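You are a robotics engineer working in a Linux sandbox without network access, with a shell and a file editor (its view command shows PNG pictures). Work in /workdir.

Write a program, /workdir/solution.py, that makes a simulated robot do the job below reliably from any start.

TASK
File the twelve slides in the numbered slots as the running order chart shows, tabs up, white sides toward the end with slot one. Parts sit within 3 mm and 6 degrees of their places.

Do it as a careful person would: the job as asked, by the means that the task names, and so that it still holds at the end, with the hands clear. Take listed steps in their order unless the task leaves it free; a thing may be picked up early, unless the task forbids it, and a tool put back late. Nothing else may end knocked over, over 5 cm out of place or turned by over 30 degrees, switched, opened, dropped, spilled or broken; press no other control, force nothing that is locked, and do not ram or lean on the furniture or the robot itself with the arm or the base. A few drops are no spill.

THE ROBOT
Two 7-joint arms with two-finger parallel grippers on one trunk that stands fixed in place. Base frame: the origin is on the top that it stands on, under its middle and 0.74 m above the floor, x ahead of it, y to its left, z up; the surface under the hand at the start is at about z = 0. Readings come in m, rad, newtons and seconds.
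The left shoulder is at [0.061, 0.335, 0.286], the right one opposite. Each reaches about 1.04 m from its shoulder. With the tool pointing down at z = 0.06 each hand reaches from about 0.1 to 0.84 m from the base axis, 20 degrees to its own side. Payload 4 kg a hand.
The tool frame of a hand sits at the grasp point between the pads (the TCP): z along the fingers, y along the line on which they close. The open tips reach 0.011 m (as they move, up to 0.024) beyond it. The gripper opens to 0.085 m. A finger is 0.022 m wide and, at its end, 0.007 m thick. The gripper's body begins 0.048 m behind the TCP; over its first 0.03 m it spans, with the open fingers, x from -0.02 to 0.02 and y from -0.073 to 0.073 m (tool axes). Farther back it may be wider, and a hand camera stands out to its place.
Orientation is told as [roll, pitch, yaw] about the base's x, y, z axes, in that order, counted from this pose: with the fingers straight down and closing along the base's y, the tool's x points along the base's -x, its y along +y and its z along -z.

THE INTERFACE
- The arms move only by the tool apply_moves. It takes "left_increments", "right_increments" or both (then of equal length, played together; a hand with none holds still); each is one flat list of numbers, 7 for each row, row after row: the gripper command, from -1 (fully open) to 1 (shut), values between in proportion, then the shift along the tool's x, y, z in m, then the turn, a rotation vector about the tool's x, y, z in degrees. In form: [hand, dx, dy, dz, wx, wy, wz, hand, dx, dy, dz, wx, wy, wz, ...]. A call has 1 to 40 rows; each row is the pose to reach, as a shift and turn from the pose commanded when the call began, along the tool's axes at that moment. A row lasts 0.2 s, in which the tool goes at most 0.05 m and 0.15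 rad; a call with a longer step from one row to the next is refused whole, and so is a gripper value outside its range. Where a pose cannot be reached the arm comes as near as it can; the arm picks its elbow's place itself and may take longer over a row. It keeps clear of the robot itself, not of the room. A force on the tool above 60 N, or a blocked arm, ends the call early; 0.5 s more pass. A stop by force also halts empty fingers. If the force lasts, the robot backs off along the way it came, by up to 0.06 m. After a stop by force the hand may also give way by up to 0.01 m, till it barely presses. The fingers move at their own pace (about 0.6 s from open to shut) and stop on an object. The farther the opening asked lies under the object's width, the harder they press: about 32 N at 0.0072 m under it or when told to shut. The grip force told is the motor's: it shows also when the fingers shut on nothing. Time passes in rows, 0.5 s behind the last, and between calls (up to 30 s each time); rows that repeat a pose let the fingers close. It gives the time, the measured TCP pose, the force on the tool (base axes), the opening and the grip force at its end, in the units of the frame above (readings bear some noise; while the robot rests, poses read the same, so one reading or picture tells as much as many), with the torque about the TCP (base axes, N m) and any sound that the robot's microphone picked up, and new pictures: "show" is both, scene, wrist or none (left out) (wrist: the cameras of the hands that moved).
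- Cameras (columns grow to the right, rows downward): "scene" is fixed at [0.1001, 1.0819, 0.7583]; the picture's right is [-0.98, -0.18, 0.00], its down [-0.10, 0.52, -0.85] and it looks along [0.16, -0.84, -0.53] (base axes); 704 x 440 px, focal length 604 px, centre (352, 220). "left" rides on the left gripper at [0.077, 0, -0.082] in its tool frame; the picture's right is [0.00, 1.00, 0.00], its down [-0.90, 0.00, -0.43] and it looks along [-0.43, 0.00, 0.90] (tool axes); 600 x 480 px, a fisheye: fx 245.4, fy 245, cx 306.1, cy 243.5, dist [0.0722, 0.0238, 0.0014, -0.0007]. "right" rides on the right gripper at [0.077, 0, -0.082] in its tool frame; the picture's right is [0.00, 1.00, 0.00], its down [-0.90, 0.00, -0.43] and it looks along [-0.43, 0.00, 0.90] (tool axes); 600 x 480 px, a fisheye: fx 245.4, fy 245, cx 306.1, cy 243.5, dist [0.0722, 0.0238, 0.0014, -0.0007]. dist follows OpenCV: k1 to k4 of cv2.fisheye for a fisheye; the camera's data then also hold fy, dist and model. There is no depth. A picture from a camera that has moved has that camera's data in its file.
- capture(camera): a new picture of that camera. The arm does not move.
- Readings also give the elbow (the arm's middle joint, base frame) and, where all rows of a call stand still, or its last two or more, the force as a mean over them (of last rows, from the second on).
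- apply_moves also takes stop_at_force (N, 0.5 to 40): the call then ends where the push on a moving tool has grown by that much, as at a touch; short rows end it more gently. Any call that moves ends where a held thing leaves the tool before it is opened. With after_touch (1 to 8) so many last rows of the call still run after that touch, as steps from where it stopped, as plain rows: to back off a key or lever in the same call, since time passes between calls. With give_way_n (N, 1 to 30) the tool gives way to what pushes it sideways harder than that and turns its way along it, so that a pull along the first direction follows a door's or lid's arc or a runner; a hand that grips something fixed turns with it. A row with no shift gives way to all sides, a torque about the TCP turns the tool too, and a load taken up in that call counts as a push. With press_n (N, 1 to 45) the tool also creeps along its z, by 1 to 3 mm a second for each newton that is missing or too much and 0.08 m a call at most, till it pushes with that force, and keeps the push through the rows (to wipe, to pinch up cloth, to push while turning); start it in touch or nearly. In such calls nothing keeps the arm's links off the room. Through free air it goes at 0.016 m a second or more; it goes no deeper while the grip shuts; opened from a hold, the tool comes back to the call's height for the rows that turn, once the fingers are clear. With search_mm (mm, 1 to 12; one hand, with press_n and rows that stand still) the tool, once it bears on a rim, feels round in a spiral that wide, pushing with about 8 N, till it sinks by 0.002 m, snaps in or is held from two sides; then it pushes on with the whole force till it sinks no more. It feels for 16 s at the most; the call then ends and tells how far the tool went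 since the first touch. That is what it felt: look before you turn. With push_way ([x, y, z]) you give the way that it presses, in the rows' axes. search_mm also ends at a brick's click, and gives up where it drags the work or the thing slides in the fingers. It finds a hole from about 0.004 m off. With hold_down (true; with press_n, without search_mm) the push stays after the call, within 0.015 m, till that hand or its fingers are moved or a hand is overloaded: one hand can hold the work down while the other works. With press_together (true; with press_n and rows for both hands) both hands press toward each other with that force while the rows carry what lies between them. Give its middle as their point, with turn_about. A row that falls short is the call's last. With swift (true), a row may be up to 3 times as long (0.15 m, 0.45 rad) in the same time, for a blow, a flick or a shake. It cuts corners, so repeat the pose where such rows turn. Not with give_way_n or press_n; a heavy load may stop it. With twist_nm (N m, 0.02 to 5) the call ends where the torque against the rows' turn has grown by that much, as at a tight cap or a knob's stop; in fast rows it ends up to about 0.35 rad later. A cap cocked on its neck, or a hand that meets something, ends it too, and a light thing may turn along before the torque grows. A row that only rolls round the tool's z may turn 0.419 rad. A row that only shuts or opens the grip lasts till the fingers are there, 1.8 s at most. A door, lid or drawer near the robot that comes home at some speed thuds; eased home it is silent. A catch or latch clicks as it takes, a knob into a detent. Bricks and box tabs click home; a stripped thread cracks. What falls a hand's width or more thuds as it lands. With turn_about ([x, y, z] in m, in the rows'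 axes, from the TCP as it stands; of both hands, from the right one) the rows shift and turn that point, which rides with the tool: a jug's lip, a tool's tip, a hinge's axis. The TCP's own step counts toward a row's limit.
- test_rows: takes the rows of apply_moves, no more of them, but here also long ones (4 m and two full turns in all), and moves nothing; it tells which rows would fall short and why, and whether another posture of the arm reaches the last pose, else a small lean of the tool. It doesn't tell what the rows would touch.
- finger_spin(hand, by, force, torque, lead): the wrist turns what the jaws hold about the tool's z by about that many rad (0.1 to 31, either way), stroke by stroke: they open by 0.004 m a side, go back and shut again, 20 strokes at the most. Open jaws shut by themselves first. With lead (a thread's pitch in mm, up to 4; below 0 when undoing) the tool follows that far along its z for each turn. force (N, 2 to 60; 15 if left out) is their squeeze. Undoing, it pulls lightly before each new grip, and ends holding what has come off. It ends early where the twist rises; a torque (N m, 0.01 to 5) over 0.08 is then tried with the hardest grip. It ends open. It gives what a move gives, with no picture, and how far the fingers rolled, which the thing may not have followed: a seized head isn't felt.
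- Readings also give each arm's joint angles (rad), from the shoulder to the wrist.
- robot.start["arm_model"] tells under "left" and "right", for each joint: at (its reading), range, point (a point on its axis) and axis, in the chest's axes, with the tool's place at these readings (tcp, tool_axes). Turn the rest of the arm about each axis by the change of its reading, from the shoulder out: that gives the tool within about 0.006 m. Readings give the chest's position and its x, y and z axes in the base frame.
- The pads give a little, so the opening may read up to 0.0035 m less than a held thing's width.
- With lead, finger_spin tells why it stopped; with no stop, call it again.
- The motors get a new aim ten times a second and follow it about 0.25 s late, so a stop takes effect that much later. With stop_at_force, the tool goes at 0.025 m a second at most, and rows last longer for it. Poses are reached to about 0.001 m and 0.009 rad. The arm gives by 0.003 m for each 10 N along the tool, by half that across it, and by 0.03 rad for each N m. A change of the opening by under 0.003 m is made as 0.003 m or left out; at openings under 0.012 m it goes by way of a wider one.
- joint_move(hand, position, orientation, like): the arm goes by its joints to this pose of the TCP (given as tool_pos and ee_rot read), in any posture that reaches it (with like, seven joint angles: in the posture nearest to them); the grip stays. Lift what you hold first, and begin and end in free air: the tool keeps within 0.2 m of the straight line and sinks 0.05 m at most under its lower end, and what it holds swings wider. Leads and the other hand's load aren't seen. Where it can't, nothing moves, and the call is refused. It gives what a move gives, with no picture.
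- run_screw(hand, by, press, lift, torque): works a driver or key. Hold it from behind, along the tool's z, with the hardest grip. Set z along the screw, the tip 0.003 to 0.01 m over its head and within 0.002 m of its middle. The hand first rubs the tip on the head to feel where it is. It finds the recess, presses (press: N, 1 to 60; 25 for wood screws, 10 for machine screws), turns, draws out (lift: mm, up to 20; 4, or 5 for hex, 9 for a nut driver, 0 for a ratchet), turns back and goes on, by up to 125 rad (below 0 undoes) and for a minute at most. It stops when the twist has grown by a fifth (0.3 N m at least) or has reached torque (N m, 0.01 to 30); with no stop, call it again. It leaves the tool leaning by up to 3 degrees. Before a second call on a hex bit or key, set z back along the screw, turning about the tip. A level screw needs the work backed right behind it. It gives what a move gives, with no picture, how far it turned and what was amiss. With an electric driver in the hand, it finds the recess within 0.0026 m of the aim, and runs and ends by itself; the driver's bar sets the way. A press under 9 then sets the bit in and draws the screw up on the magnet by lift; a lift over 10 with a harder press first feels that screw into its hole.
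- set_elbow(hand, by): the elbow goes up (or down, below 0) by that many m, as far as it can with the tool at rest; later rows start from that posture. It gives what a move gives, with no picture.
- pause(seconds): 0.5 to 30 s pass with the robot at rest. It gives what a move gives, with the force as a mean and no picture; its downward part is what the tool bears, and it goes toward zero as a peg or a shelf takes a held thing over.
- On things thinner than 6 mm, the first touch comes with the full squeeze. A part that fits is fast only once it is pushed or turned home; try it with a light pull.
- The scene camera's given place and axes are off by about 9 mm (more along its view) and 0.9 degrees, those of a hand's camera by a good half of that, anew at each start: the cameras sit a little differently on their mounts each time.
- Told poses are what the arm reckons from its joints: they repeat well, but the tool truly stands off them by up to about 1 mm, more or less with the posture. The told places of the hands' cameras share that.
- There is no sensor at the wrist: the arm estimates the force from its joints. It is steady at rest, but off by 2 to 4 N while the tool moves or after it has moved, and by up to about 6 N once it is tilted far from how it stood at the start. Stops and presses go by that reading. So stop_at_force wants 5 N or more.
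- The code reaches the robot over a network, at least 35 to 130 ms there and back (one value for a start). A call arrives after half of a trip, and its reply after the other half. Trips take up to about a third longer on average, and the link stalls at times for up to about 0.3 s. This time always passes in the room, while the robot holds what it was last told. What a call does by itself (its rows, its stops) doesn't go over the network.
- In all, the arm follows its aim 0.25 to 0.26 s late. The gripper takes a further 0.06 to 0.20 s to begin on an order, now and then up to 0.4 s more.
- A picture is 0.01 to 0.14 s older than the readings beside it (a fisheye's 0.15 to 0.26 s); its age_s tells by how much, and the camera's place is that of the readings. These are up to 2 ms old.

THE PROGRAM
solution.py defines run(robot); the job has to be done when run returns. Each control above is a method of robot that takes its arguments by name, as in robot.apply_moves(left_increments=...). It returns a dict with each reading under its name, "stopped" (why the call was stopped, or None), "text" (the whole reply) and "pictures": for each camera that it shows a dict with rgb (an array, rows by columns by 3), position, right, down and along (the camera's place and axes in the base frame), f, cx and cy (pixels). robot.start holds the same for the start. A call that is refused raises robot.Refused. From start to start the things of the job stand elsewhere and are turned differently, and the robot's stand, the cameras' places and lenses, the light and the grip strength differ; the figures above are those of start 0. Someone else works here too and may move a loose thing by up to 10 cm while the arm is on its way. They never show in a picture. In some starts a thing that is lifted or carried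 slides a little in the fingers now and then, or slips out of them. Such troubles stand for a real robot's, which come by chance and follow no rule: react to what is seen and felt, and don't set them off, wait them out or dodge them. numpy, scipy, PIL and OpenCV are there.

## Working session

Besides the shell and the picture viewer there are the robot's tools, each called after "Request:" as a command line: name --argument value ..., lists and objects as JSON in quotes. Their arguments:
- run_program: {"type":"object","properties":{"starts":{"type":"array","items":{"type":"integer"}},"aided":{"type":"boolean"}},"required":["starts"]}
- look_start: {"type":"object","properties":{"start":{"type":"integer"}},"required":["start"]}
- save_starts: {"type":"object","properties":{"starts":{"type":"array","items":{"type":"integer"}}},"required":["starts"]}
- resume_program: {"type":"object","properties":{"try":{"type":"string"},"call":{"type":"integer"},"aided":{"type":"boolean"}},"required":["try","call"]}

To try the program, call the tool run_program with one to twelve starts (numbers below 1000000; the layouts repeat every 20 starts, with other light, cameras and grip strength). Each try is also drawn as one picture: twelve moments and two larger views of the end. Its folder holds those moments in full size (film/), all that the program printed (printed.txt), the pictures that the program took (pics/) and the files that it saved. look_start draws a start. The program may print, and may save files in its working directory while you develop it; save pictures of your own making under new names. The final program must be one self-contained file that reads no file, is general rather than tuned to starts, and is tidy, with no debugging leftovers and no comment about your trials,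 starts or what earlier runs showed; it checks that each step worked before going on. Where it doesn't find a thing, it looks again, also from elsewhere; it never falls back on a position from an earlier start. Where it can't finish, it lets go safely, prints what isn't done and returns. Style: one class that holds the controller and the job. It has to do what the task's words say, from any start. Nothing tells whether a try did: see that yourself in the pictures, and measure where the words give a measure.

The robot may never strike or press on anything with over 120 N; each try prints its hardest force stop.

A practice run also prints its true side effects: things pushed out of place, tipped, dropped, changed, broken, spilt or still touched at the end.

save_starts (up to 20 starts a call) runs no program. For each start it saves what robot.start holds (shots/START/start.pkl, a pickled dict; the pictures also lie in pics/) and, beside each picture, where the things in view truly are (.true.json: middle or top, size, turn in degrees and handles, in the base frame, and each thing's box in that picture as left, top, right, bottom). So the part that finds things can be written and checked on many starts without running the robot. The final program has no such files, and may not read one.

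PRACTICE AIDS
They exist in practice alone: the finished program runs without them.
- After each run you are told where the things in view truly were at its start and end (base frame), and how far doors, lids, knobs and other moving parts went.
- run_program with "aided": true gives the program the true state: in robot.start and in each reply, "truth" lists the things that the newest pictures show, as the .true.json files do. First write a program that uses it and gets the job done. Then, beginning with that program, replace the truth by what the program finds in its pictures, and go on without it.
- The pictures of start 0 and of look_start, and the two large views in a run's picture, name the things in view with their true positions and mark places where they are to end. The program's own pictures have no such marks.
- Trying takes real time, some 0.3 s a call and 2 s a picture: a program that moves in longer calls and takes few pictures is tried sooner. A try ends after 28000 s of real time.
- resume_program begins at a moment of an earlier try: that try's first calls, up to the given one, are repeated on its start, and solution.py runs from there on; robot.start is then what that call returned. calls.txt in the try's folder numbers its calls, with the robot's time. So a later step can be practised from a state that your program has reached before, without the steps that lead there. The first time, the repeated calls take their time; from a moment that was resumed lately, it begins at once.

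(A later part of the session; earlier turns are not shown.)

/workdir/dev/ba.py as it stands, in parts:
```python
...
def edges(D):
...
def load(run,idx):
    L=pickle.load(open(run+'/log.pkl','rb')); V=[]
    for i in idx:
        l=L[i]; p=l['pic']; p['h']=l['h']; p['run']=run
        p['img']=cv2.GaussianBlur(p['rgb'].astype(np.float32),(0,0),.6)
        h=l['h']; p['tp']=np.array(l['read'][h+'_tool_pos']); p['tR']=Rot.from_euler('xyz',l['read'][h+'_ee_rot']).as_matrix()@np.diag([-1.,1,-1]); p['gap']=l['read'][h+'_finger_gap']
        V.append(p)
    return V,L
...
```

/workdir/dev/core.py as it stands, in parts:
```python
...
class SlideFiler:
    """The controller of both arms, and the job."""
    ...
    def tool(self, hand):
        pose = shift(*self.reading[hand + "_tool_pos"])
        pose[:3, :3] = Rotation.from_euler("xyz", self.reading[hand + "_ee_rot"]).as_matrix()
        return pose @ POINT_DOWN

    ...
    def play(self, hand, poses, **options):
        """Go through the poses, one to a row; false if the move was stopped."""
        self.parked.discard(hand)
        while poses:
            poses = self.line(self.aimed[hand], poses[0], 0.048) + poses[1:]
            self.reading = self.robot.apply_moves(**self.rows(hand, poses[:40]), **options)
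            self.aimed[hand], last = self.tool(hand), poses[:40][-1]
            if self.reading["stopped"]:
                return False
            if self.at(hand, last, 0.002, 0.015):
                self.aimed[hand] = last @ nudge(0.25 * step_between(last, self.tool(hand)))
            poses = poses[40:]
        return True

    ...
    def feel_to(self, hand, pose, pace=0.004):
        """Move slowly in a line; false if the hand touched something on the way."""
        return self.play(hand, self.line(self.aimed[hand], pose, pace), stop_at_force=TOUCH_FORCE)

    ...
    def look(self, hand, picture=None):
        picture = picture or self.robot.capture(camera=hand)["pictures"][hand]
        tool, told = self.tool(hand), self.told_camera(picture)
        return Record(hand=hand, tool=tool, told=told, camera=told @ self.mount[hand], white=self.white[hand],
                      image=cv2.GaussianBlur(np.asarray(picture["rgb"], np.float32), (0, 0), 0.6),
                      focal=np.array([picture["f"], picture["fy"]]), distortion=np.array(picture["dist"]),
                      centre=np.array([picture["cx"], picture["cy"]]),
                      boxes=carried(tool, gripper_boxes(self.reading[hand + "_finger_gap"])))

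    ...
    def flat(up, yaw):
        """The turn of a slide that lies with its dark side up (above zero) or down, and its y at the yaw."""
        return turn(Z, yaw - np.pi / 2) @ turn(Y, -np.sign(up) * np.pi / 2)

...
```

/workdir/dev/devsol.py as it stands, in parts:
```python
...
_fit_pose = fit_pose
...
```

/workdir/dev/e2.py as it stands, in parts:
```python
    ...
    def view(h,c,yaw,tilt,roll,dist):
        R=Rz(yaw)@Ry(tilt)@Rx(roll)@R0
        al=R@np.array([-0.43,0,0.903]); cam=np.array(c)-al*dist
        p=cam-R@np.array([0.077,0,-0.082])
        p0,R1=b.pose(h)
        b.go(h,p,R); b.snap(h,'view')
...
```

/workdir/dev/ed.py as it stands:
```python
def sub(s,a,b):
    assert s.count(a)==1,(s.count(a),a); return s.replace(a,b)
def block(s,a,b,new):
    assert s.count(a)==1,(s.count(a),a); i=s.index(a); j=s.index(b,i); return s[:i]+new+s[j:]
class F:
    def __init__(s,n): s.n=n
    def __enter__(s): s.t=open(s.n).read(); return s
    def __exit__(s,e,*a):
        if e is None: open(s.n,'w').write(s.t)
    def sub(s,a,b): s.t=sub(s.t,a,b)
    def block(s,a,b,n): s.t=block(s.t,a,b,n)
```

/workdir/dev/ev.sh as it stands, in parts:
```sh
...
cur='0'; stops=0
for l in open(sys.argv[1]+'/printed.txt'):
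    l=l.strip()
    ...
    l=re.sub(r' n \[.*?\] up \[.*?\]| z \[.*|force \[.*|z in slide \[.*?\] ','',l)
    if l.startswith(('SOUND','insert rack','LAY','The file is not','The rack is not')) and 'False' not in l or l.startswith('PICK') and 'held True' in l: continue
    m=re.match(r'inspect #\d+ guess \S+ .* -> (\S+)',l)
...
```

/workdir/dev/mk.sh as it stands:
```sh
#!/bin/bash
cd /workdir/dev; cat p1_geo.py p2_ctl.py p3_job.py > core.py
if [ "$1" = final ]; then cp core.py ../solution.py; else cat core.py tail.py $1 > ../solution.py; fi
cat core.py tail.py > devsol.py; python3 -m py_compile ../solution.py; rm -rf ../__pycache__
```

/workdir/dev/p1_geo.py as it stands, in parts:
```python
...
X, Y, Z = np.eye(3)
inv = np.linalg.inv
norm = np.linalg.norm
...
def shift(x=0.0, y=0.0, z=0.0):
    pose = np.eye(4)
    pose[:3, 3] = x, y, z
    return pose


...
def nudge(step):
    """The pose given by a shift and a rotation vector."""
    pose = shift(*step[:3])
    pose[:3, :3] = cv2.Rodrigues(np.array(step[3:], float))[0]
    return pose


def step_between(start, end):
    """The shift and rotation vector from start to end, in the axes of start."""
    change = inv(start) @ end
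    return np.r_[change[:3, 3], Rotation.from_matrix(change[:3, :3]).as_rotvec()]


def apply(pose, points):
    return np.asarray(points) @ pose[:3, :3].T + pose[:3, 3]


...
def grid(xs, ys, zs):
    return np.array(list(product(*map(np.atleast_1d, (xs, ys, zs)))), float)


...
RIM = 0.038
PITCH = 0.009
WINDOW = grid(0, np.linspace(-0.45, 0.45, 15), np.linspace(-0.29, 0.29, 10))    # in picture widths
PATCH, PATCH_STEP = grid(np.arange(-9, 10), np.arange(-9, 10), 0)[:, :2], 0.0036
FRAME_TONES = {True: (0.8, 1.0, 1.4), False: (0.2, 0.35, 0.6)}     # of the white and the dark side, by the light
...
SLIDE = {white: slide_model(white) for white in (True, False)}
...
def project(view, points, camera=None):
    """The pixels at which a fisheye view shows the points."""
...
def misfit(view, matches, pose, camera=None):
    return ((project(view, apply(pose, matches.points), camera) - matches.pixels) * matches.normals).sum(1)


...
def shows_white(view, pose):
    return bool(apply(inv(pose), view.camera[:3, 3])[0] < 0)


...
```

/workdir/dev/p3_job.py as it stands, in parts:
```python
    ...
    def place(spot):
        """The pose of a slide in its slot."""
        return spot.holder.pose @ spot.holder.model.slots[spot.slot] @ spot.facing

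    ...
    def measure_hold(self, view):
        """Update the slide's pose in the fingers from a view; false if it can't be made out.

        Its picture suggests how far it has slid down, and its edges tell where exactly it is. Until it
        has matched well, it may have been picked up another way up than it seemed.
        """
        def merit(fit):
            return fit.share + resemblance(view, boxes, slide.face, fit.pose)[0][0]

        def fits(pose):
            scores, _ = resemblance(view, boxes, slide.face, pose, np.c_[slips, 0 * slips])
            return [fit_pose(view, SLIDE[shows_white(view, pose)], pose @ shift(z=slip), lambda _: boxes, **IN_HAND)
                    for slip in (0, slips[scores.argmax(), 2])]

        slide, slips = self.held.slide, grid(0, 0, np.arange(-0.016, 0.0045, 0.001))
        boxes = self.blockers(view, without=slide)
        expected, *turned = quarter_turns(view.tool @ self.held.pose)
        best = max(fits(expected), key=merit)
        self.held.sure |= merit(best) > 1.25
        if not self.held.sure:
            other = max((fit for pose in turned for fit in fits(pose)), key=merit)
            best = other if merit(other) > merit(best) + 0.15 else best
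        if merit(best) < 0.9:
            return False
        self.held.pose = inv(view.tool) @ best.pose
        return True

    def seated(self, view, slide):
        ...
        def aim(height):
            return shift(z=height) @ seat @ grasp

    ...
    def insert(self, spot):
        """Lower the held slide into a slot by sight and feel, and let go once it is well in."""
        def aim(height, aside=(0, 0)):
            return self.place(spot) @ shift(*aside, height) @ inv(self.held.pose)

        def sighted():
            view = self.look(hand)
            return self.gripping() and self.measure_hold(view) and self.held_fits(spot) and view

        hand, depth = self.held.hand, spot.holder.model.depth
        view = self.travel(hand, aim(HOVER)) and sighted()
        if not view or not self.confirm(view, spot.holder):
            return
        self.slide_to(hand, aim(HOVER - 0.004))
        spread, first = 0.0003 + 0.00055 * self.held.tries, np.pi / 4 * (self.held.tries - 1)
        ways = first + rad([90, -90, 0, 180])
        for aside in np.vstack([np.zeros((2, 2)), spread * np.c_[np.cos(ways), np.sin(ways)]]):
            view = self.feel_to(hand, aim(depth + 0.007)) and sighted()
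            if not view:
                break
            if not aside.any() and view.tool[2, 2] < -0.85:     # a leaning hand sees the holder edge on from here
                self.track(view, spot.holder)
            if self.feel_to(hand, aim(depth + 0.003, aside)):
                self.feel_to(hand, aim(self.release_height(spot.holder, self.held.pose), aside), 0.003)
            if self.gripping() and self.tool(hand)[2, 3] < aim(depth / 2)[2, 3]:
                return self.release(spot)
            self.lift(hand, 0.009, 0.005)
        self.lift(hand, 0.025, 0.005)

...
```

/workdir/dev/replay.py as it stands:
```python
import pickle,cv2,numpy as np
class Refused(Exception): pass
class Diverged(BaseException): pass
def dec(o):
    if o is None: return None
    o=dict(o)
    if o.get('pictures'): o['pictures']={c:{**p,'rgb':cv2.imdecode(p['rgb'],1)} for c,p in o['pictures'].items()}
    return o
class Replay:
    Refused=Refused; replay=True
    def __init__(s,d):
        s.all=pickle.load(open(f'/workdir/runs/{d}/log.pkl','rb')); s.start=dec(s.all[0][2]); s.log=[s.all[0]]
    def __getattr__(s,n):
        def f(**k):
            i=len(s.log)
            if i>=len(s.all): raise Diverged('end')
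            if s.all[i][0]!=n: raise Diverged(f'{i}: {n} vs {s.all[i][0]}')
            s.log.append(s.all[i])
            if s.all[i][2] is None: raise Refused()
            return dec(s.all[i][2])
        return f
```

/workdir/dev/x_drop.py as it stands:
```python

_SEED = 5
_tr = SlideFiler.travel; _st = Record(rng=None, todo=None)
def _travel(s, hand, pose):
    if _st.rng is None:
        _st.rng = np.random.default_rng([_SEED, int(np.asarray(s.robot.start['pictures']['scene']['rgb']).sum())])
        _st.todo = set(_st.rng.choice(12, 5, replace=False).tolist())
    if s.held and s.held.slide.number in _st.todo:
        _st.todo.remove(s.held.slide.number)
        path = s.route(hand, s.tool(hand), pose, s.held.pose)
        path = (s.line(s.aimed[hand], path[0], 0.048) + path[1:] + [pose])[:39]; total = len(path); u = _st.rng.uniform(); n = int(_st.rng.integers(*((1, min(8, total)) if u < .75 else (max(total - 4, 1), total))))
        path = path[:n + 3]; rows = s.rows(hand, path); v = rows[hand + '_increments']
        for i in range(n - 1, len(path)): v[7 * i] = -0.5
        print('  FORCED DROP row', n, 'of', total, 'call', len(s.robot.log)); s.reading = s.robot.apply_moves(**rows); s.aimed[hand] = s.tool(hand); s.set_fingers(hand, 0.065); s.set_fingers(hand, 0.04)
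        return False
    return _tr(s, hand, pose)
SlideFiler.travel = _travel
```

```bash
cd /workdir/dev; export OMP_NUM_THREADS=1 OPENBLAS_NUM_THREADS=1; cat > h5.py <<'P'
# collect first looks at slides picked flat off the table
import re,glob,pickle,os,cv2,numpy as np,devsol as N
from replay import dec
out=[]
for d in sorted(glob.glob('/workdir/runs/01[5-9]*')+glob.glob('/workdir/runs/02[15]*')):
    if not os.path.exists(d+'/log.pkl'): continue
    L=None; mount={}; found=pick=None; T=open(d+'/printed.txt').read().split('\n')
    for l in T:
        A=[np.array(x.replace(',',' ').split(),float) for x in re.findall(r'\[([-+ 0-9.e,]+)\]',l)]; w=l.split()
        if not w: continue
        if w[0]=='CAL' and w[2]=='True': mount[w[1]]=N.nudge(np.r_[A[0]/1000,np.radians(A[1])])
        if w[0]=='FOUND': found=A if len(A)>3 and A[3][2]<.0025 else None
        if w[0]=='PICK': pick=(int(w[2]),w[3]) if found and 'held True' in l else None
        if w[0] in('LAY','SLIDE','Slide'): pick=None
        if w[0]=='hold' and pick:
            L=L or pickle.load(open(d+'/log.pkl','rb')); c,h=pick; no=int(w[1][1:]); pick=None
            j=N.SlideFiler.__new__(N.SlideFiler); j.mount=mount; j.white={h:np.ones(3)}
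            g=[i for i in range(c,no) if L[i][0]=='apply_moves' and abs(L[i][2][h+'_finger_gap']-.05)<.002][0]
            j.reading=L[g][2]; tool=j.tool(h); n,u=found[1],found[2]; y=np.cross(u,n)
            pose=N.shift(*found[0][:2],.0015)@j.flat(n[2],np.arctan2(y[1],y[0])); hold=N.inv(tool)@pose
            j.reading=[L[i][2] for i in range(no) if L[i][0]=='apply_moves'][-1]; v=j.look(h,dec(L[no][2])['pictures'][h]); v.image=v.image.astype(np.float16)
            out.append(dict(run=d[-12:],no=no,view=v,hold=hold))
pickle.dump(out,open('cache/h5.pkl','wb')); print(len(out))
P
python3 h5.py; cat > h6.py <<'P'
import pickle,numpy as np,devsol as N
N._VERB=False
D=pickle.load(open('cache/h5.pkl','rb')); R={}; X={}
for e in D:
    v=e['view']; v.image=np.float32(v.image); p=v.tool@e['hold']; w=N.shows_white(v,p); M=N.SLIDE[w]; s=N.apply(N.inv(p),v.camera[:3,3])
    K=dict(spans=(0,.002,.003,0,0,0),slack=(1e-5,.002,.003,.02,.02,.02)); f=N._fit_pose(v,M,p,lambda _:[],**K)
    g=f
    for _ in range(4): g=N._fit_pose(v,M,g.pose,lambda _:[],**N.IN_HAND)
    dx=N.step_between(p,g.pose)[0]*1000*np.sign(s[0]); el=round(np.degrees(np.arctan2(s[2],abs(s[0])))/10)*10
    if g.share>.7: X.setdefault((w,el),[]).append(round(float(dx),1))
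    if f.share<.6: continue
    m=f.matches; r=-N.misfit(v,m,f.pose)
    for q,x in zip(m.points,r):
        i=np.flatnonzero((M.edges.point==q).all(1))[0]; inw=M.edges.inward[i]; sc=N.norm(N.project(v,N.apply(f.pose,q+.001*inw))-N.project(v,N.apply(f.pose,q)))
        key=('z%.4f'%q[2] if abs(M.edges.along[i,1])>.5 else 'y%.4f'%abs(q[1])); R.setdefault((w,el),{}).setdefault(key,[]).append(x*np.sign(1)/max(sc,.3) if abs(inw[0])<.5 else x)
for k in sorted(X): print(k,'nearer by',np.mean(X[k]).round(2),X[k]); print('     inward mm',{a:round(float(np.median(b)),2) for a,b in sorted(R.get(k,{}).items())})
P
python3 h6.py
```

```text
60
(False, 0) nearer by 1.33 [0.8, 1.4, 0.9, 1.7, 1.5, 0.9, 1.4, 1.1, 1.5, 1.2, 1.8, 0.7, 1.8, 1.9]
     inward mm {'y0.0178': -0.16, 'y0.0208': -0.19, 'y0.0247': -0.14, 'z-0.0128': 0.37, 'z-0.0241': -0.46, 'z0.0116': -0.16, 'z0.0161': -0.25, 'z0.0255': 0.35}
(False, 10) nearer by 0.33 [1.0, -0.9, 0.1, 1.3, 0.0, 1.2, 1.3, -0.1, -0.4, 0.0, 0.1, -0.4, -0.5, 1.7, 0.5]
     inward mm {'y0.0178': -0.12, 'y0.0208': -0.2, 'y0.0247': -0.02, 'z-0.0128': 0.11, 'z-0.0241': -0.04, 'z0.0116': -0.24, 'z0.0161': -0.06, 'z0.0255': 0.08}
(False, 20) nearer by 0.84 [0.4, 0.9, 0.2, -0.0, 1.0, 1.2, 2.2]
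     inward mm {'y0.0178': -0.13, 'y0.0208': -0.3, 'y0.0247': -0.1, 'z-0.0128': 0.11, 'z-0.0241': -0.09, 'z0.0116': -0.16, 'z0.0161': -0.03, 'z0.0255': 0.63}
(False, 30) nearer by 0.65 [0.3, 1.0]
     inward mm {'y0.0178': -0.06, 'y0.0208': -0.11, 'y0.0247': -0.09, 'z-0.0128': -0.04, 'z-0.0241': -0.0, 'z0.0116': -0.12, 'z0.0161': -0.0, 'z0.0255': 0.28}
(True, 0) nearer by 0.78 [0.1, 1.8, 0.7, 0.1, 1.0, 1.0]
     inward mm {'y0.0185': -0.14, 'y0.0208': -0.04, 'y0.0249': -0.03, 'z-0.0128': 0.03, 'z-0.0241': -0.55, 'z0.0121': -0.24, 'z0.0161': -0.28, 'z0.0255': 0.31}
(True, 10) nearer by 0.44 [-0.2, 1.0, 0.5, 0.0, 0.9]
     inward mm {'y0.0185': -0.17, 'y0.0208': -0.16, 'y0.0249': 0.01, 'z-0.0128': 0.24, 'z-0.0241': -0.1, 'z0.0121': -0.39, 'z0.0161': -0.12, 'z0.0255': -0.03}
(True, 20) nearer by 0.0 [-0.8, -0.1, 0.1, -0.1, 0.1, 0.8]
     inward mm {'y0.0185': 0.03, 'y0.0208': -0.12, 'y0.0249': 0.02, 'z-0.0128': 0.21, 'z-0.0241': -0.2, 'z0.0121': -0.13, 'z0.0161': -0.16, 'z0.0255': -0.24}
(True, 30) nearer by -0.8 [-0.8]
     inward mm {'y0.0185': 0.14, 'y0.0208': 0.07, 'y0.0249': 0.18, 'z-0.0128': 0.42, 'z-0.0241': -0.15, 'z0.0121': -0.05, 'z0.0161': -0.21, 'z0.0255': -0.12}
```

```bash
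cd /workdir/dev; export OMP_NUM_THREADS=1 OPENBLAS_NUM_THREADS=1; cat > e_.py <<'P'
from ed import F
with F('p1_geo.py') as f:
    f.sub('''PITCH = 0.009
''','''PITCH = 0.009
OFFSETS = sorted(0.0009 * grid(range(-3, 4), range(-2, 3), 0), key=lambda offset: abs(offset) @ [1, 1.3, 0])
''')
with F('p3_job.py') as f:
    f.block('''        spread, first = ''','''            view = self.feel_to(hand, aim(depth + 0.007))''','''        for aside in OFFSETS[:1] + OFFSETS[5 * (self.held.tries - 1):][:5]:
''')
    f.sub('''        def aim(height, aside=(0, 0)):
            return self.place(spot) @ shift(*aside, height) @ inv(self.held.pose)
''','''        def aim(height, aside=0.0):
            return self.place(spot) @ shift(*aside + height * Z) @ inv(self.held.pose)
''')
    f.sub('''        self.held.pose = inv(view.tool) @ best.pose
        return True
''','''        sight = apply(inv(best.pose), view.camera[:3, 3])
        if abs(sight[0]) > 0.9 * norm(sight):       # face on, a small change of distance can't be told
            best.pose = best.pose @ shift(np.clip(step_between(best.pose, expected)[0], -0.002, 0.002))
        self.held.pose = inv(view.tool) @ best.pose
        return True
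''')
P
python3 e_.py; ./mk.sh x_drop.py; sed -n '/PICK call 352/,/SLIDE/p' ../runs/025_start131/printed.txt | grep -v "fit #" | cut -c1-190; grep -B8 "PICK call 352" ../runs/025_start131/printed.txt | cut -c1-200; echo; sed -n '/FORCED DROP row 18 of 19/,/SLIDE 4/p' ../runs/025_start122/printed.txt | cut -c1-170; echo; sed -n '/^SLIDE 1 /,/^SLIDE 3/p' ../runs/025_start138/printed.txt | cut -c1-170
```

```text
  PICK call 352 left tool tilt 15 z in slide [0.97 0.   0.26] held False force [0.5, -0.4, -0.9] gap 0.06
   test: (row 12: the arm would meet the other arm; short by 0.01 m and 0.017 rad; no clear posture reaches t
   test: (row 8: the arm would meet the other arm; short by 0.004 m and 0.0 rad; no clear posture reaches the
   test: (row 17: the arm would meet the other arm; short by 0.028 m and 0.017 rad; no clear posture reaches 
   inspect #357 guess 1.73 [ 0.134 -0.286  0.001] -> 1.83 [ 0.134 -0.286  0.001]
  FOUND call 368 [ 0.1338 -0.2861  0.0008] n [-0.01  0.01 -1.  ] up [-0.99  0.17  0.01] true [0.134, -0.285, 0.002] yaw 80.0 tilt 90 z [0.0, 0.003] cpu 19
   test: (row 24: the arm would meet the other arm; short by 0.04 m and 0.105 rad; no clear posture reaches t
   test: (row 33: the arm would meet the robot's body; short by 0.042 m and 0.07 rad; another posture of the 
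   [372] stop: stopped in row 9 (left hand): the force on the tool changed by as much as was asked; the commanded pose now li
  DRAG call 368 True to [ 0.204 -0.286  0.002]
   inspect #379 guess 1.67 [ 0.203 -0.287  0.003] -> 1.70 [ 0.203 -0.287  0.003]
  FOUND call 389 [ 0.2033 -0.2868  0.0028] n [ 0.03 -0.   -1.  ] up [-0.98  0.17 -0.03] true [0.203, -0.286, 0.002] yaw 80.0 tilt 90 z [0.0, 0.003] cpu 19
  PICK call 391 left tool tilt 0 z in slide [ 1. -0.  0.] held True force [-0.2, -1.3, 0.0] gap 0.0499
  LAY call 397 True [ 0.22  -0.28   0.002] [0.5  0.87 0.  ] cpu 2
   inspect #406 guess 1.76 [ 0.219 -0.281  0.003] -> 1.76 [ 0.22  -0.28   0.003]
  FOUND call 416 [ 0.2196 -0.2804  0.0029] n [-0.01 -0.   -1.  ] up [ 0.53  0.85 -0.01] true [0.219, -0.28, 0.002] yaw -31.0 tilt 90 z [0.0, 0.003] cpu 20
  PICK call 418 left tool tilt 35 z in slide [ 0.82  0.   -0.57] held True force [-2.2, -1.6, -1.4] gap 0.0499
  insert rack 1  call 425
   hold #426 ok 1 sh 0.86 best 0.82 d [-0.9  0.1 -0.4] [-0.7 -0.2  0.1]
   hold #429 ok 1 sh 0.89 best 0.81 d [-0.1 -0.1 -3.5] [0.  0.  0.1]
   seat #435 0.90 lean 9
SLIDE 5 call 437 left dark lean 0 t 993
   hold #318 ok 1 sh 0.97 best 0.93 d [ 0.4 -0.8 -0.1] [0.3 0.  0. ]
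  insert file 5  call 320
  FORCED DROP row 10 of 14 call 320
Slide 5 slipped out of the fingers; looking for it.
   inspect #326 guess 1.07 [ 0.324 -0.212  0.07 ] -> 1.23 [ 0.348 -0.232  0.032]
   test: (row 22: the arm would meet the other arm; short by 0.021 m and 0.122 rad; no clear posture reaches 
   inspect #340 guess 1.70 [ 0.134 -0.287  0.001] -> 1.82 [ 0.134 -0.286  0.001]
  FOUND call 351 [ 0.1338 -0.2857  0.0013] n [-0.  0. -1.] up [-0.99  0.17  0.  ] true [0.134, -0.285, 0.002] yaw 80.0 tilt 90 z [0.0, 0.003] cpu 33
  PICK call 352 left tool tilt 15 z in slide [0.97 0.   0.26] held False force [0.5, -0.4, -0.9] gap 0.06

  FORCED DROP row 18 of 19 call 203
Slide 3 slipped out of the fingers; looking for it.
   inspect #208 guess 1.42 [0.111 0.183 0.042] -> 1.79 [0.11  0.183 0.049]
  FOUND call 218 [0.1101 0.1829 0.0488] n [0.86 0.28 0.42] up [-0.05 -0.78  0.62] true [0.111, 0.183, 0.049] yaw -48.0 tilt 54 z [0.017, 0.081] cpu 14
  PINCH call 219 right tool tilt 30 z in slide [ 0.   -0.5  -0.87] held True force [-1.4, 0.3, -0.8] gap 0.0029
   [226] stop: stopped in row 7 (right hand): the force on the tool changed by as much as was asked; the commanded pose now l
  LAY call 224 True [0.22  0.08  0.002] [ 0.5  -0.87  0.  ] cpu 1
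   inspect #232 guess 1.65 [0.219 0.079 0.001] -> 1.79 [0.219 0.079 0.002]
  FOUND call 242 [0.2189 0.0794 0.0015] n [-0.   -0.01  1.  ] up [ 0.46 -0.89 -0.  ] true [0.22, 0.079, 0.002] yaw 28.0 tilt 90 z [0.0, 0.003] cpu 19
  PICK call 244 right tool tilt 46 z in slide [-0.69  0.   -0.72] held True force [-0.8, 0.3, 0.3] gap 0.05
  insert rack 5  call 250
   hold #251 ok 1 sh 0.88 best 0.90 d [ 0.9 -0.2  1.4] [ 0.1  0.  -0.5]
   fit #251 rack pin 0.98 sh 0.99 n 76 d [ 0.1 -0.4  0.8] [-0.   0.2 -0. ]
   hold #254 ok 1 sh 0.92 best 0.90 d [0.2 0.1 0.2] [ 0.   0.3 -0.2]
   fit #260 rack pin 1.00 sh 1.00 n 59 d [ 0.1  0.2 -0.2] [-0.   0.2  0. ]
   seat #260 0.92 lean 0
SLIDE 3 call 262 right white lean 0 t 575
   fit #263 rack pin 1.00 sh 1.00 n 91 d [ 0.3 -0.1 -0.7] [ 0.1  0.  -0.1]
   seat #263 0.80 lean 0
   hold #270 ok 1 sh 1.00 best 0.78 d [-0.3 -0.1  0.4] [0.  1.  0.5]
  insert file 3  call 272
   hold #273 ok 1 sh 0.99 best 0.92 d [-0.4 -0.4 -0.2] [0.1 0.1 0. ]
   fit #273 file pin 1.00 sh 1.00 n 112 d [-0.1  0.1 -0.2] [-0.1  0.1 -0. ]
   hold #276 ok 1 sh 0.97 best 0.84 d [ 0.1 -0.1  0.1] [ 0.  -0.2  0. ]
   fit #276 file pin 1.00 sh 1.00 n 112 d [ 0.1 -0.1 -0.6] [-0.1  0.1  0. ]
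   fit #282 file pin 1.00 sh 1.00 n 152 d [-0.2  0.3  0.2] [-0.1 -0.   0. ]
   seat #282 0.80 lean 0
SLIDE 4 call 285 left dark lean -19 t 616

SLIDE 1 call 45 right dark lean -28 t 73
   fit #46 rack pin 1.00 sh 1.00 n 71 d [-0.3 -0.1  0.2] [ 0. -0.  0.]
   seat #46 0.61 lean 0
   hold #53 ok 1 sh 0.34 best 0.46 d [ 0.5 -1.  -0.4] [-0.3 -0.3  0.6]
  insert file 1  call 55
   hold #56 ok 1 sh 0.64 best 0.73 d [-0.2 -0.2  0.4] [-0.1 -0.2  0.3]
   fit #56 file pin 1.00 sh 1.00 n 138 d [-2.3 -0.7 -0.2] [-0.  -0.   0.4]
   hold #59 ok 1 sh 0.71 best 0.66 d [-0.2  0.  -0.2] [-0.1 -0.4  0.1]
   fit #59 file pin 1.00 sh 1.00 n 120 d [-0.2 -0.2 -0.4] [-0.1 -0.1  0. ]
   fit #65 file pin 1.00 sh 1.00 n 82 d [ 0.6 -0.   0.1] [-0. -0. -0.]
   seat #65 0.84 lean 0
SLIDE 2 call 67 right dark lean 0 t 101
   fit #68 rack pin 1.00 sh 1.00 n 91 d [ 0.5 -0.3  0.2] [-0.   0.1  0. ]
   seat #68 0.84 lean 0
   hold #75 ok 1 sh 0.99 best 0.85 d [ 0.4 -0.5 -0.1] [ 0.  0. -0.]
  insert file 2  call 77
  FORCED DROP row 15 of 18 call 77
   SOUND ['heard: thud']
Slide 2 slipped out of the fingers; looking for it.
   inspect #83 guess 1.22 [ 0.197 -0.069  0.05 ] -> 1.12 [ 0.197 -0.069  0.052]
   inspect #95 guess 1.25 [ 0.193 -0.083  0.031] -> 1.44 [ 0.193 -0.083  0.031]
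   inspect #107 guess 1.23 [ 0.193 -0.083  0.031] -> 1.46 [ 0.191 -0.083  0.029]
  FOUND call 117 [ 0.1908 -0.0828  0.0294] n [ 0.27  0.96 -0.02] up [0.04 0.01 1.  ] true [0.192, -0.082, 0.031] yaw -15.0 tilt 0 z [0.006, 0.056] cpu 55
SLIDE 3 call 119 right dark lean -19 t 247
```

```bash
cd /workdir/dev; ls; cat mk.sh; wc -l p1_geo.py p2_ctl.py p3_job.py tail.py x_drop.py x_move.py; df -h /workdir | tail -1; free -m
```

```text
ba.pkl
ba.py
ba2.py
base.py
bm.py
bm0.py
bv.py
bv2.py
c1.py
c2.py
c3.py
c4.py
cache
cf1.py
cf2.py
cf3.py
core.py
cv.py
devsol.py
e1.py
e2.py
e3.py
e4.py
e_.py
ed.py
ep.py
ev.sh
f1.py
f2.py
f3.py
f4.py
f5.py
fc.py
ft.py
ft2.py
ft3.py
g1.py
g2.py
g3.py
g4.py
g5.py
geo.py
h1.py
h2.py
h3.py
h4.py
h5.py
h6.py
hm.py
hv.py
i1.py
i2.py
i3.py
k1.py
k2.py
land.py
lay.py
ln.py
ln2.py
m1.py
mc.py
mc2.py
mc3.py
mem.py
mk.sh
mkviews.py
mont.py
ng.py
ok.py
old
p1_geo.py
p2_ctl.py
p3_job.py
pv.py
r1.py
r2.py
replay.py
rp.py
rs.py
sc.py
sc2.py
sc3.py
show.py
st.py
sv.py
t1.py
t2.py
t3.py
t4.py
t5.py
tail.py
tx.py
x_drop.py
x_move.py
x_probe.py
x_res.py
x_skip.py
zz.py
#!/bin/bash
cd /workdir/dev; cat p1_geo.py p2_ctl.py p3_job.py > core.py
if [ "$1" = final ]; then cp core.py ../solution.py; else cat core.py tail.py $1 > ../solution.py; fi
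cat core.py tail.py > devsol.py; python3 -m py_compile ../solution.py; rm -rf ../__pycache__
   819 p1_geo.py
   410 p2_ctl.py
   535 p3_job.py
    88 tail.py
    17 x_drop.py
    25 x_move.py
  1894 total
/dev/vda        252G  6.0G   76G   8% /
               total        used        free      shared  buff/cache   available
Mem:            3984         330        2818          13        1064        3654
Swap:              0           0           0
```

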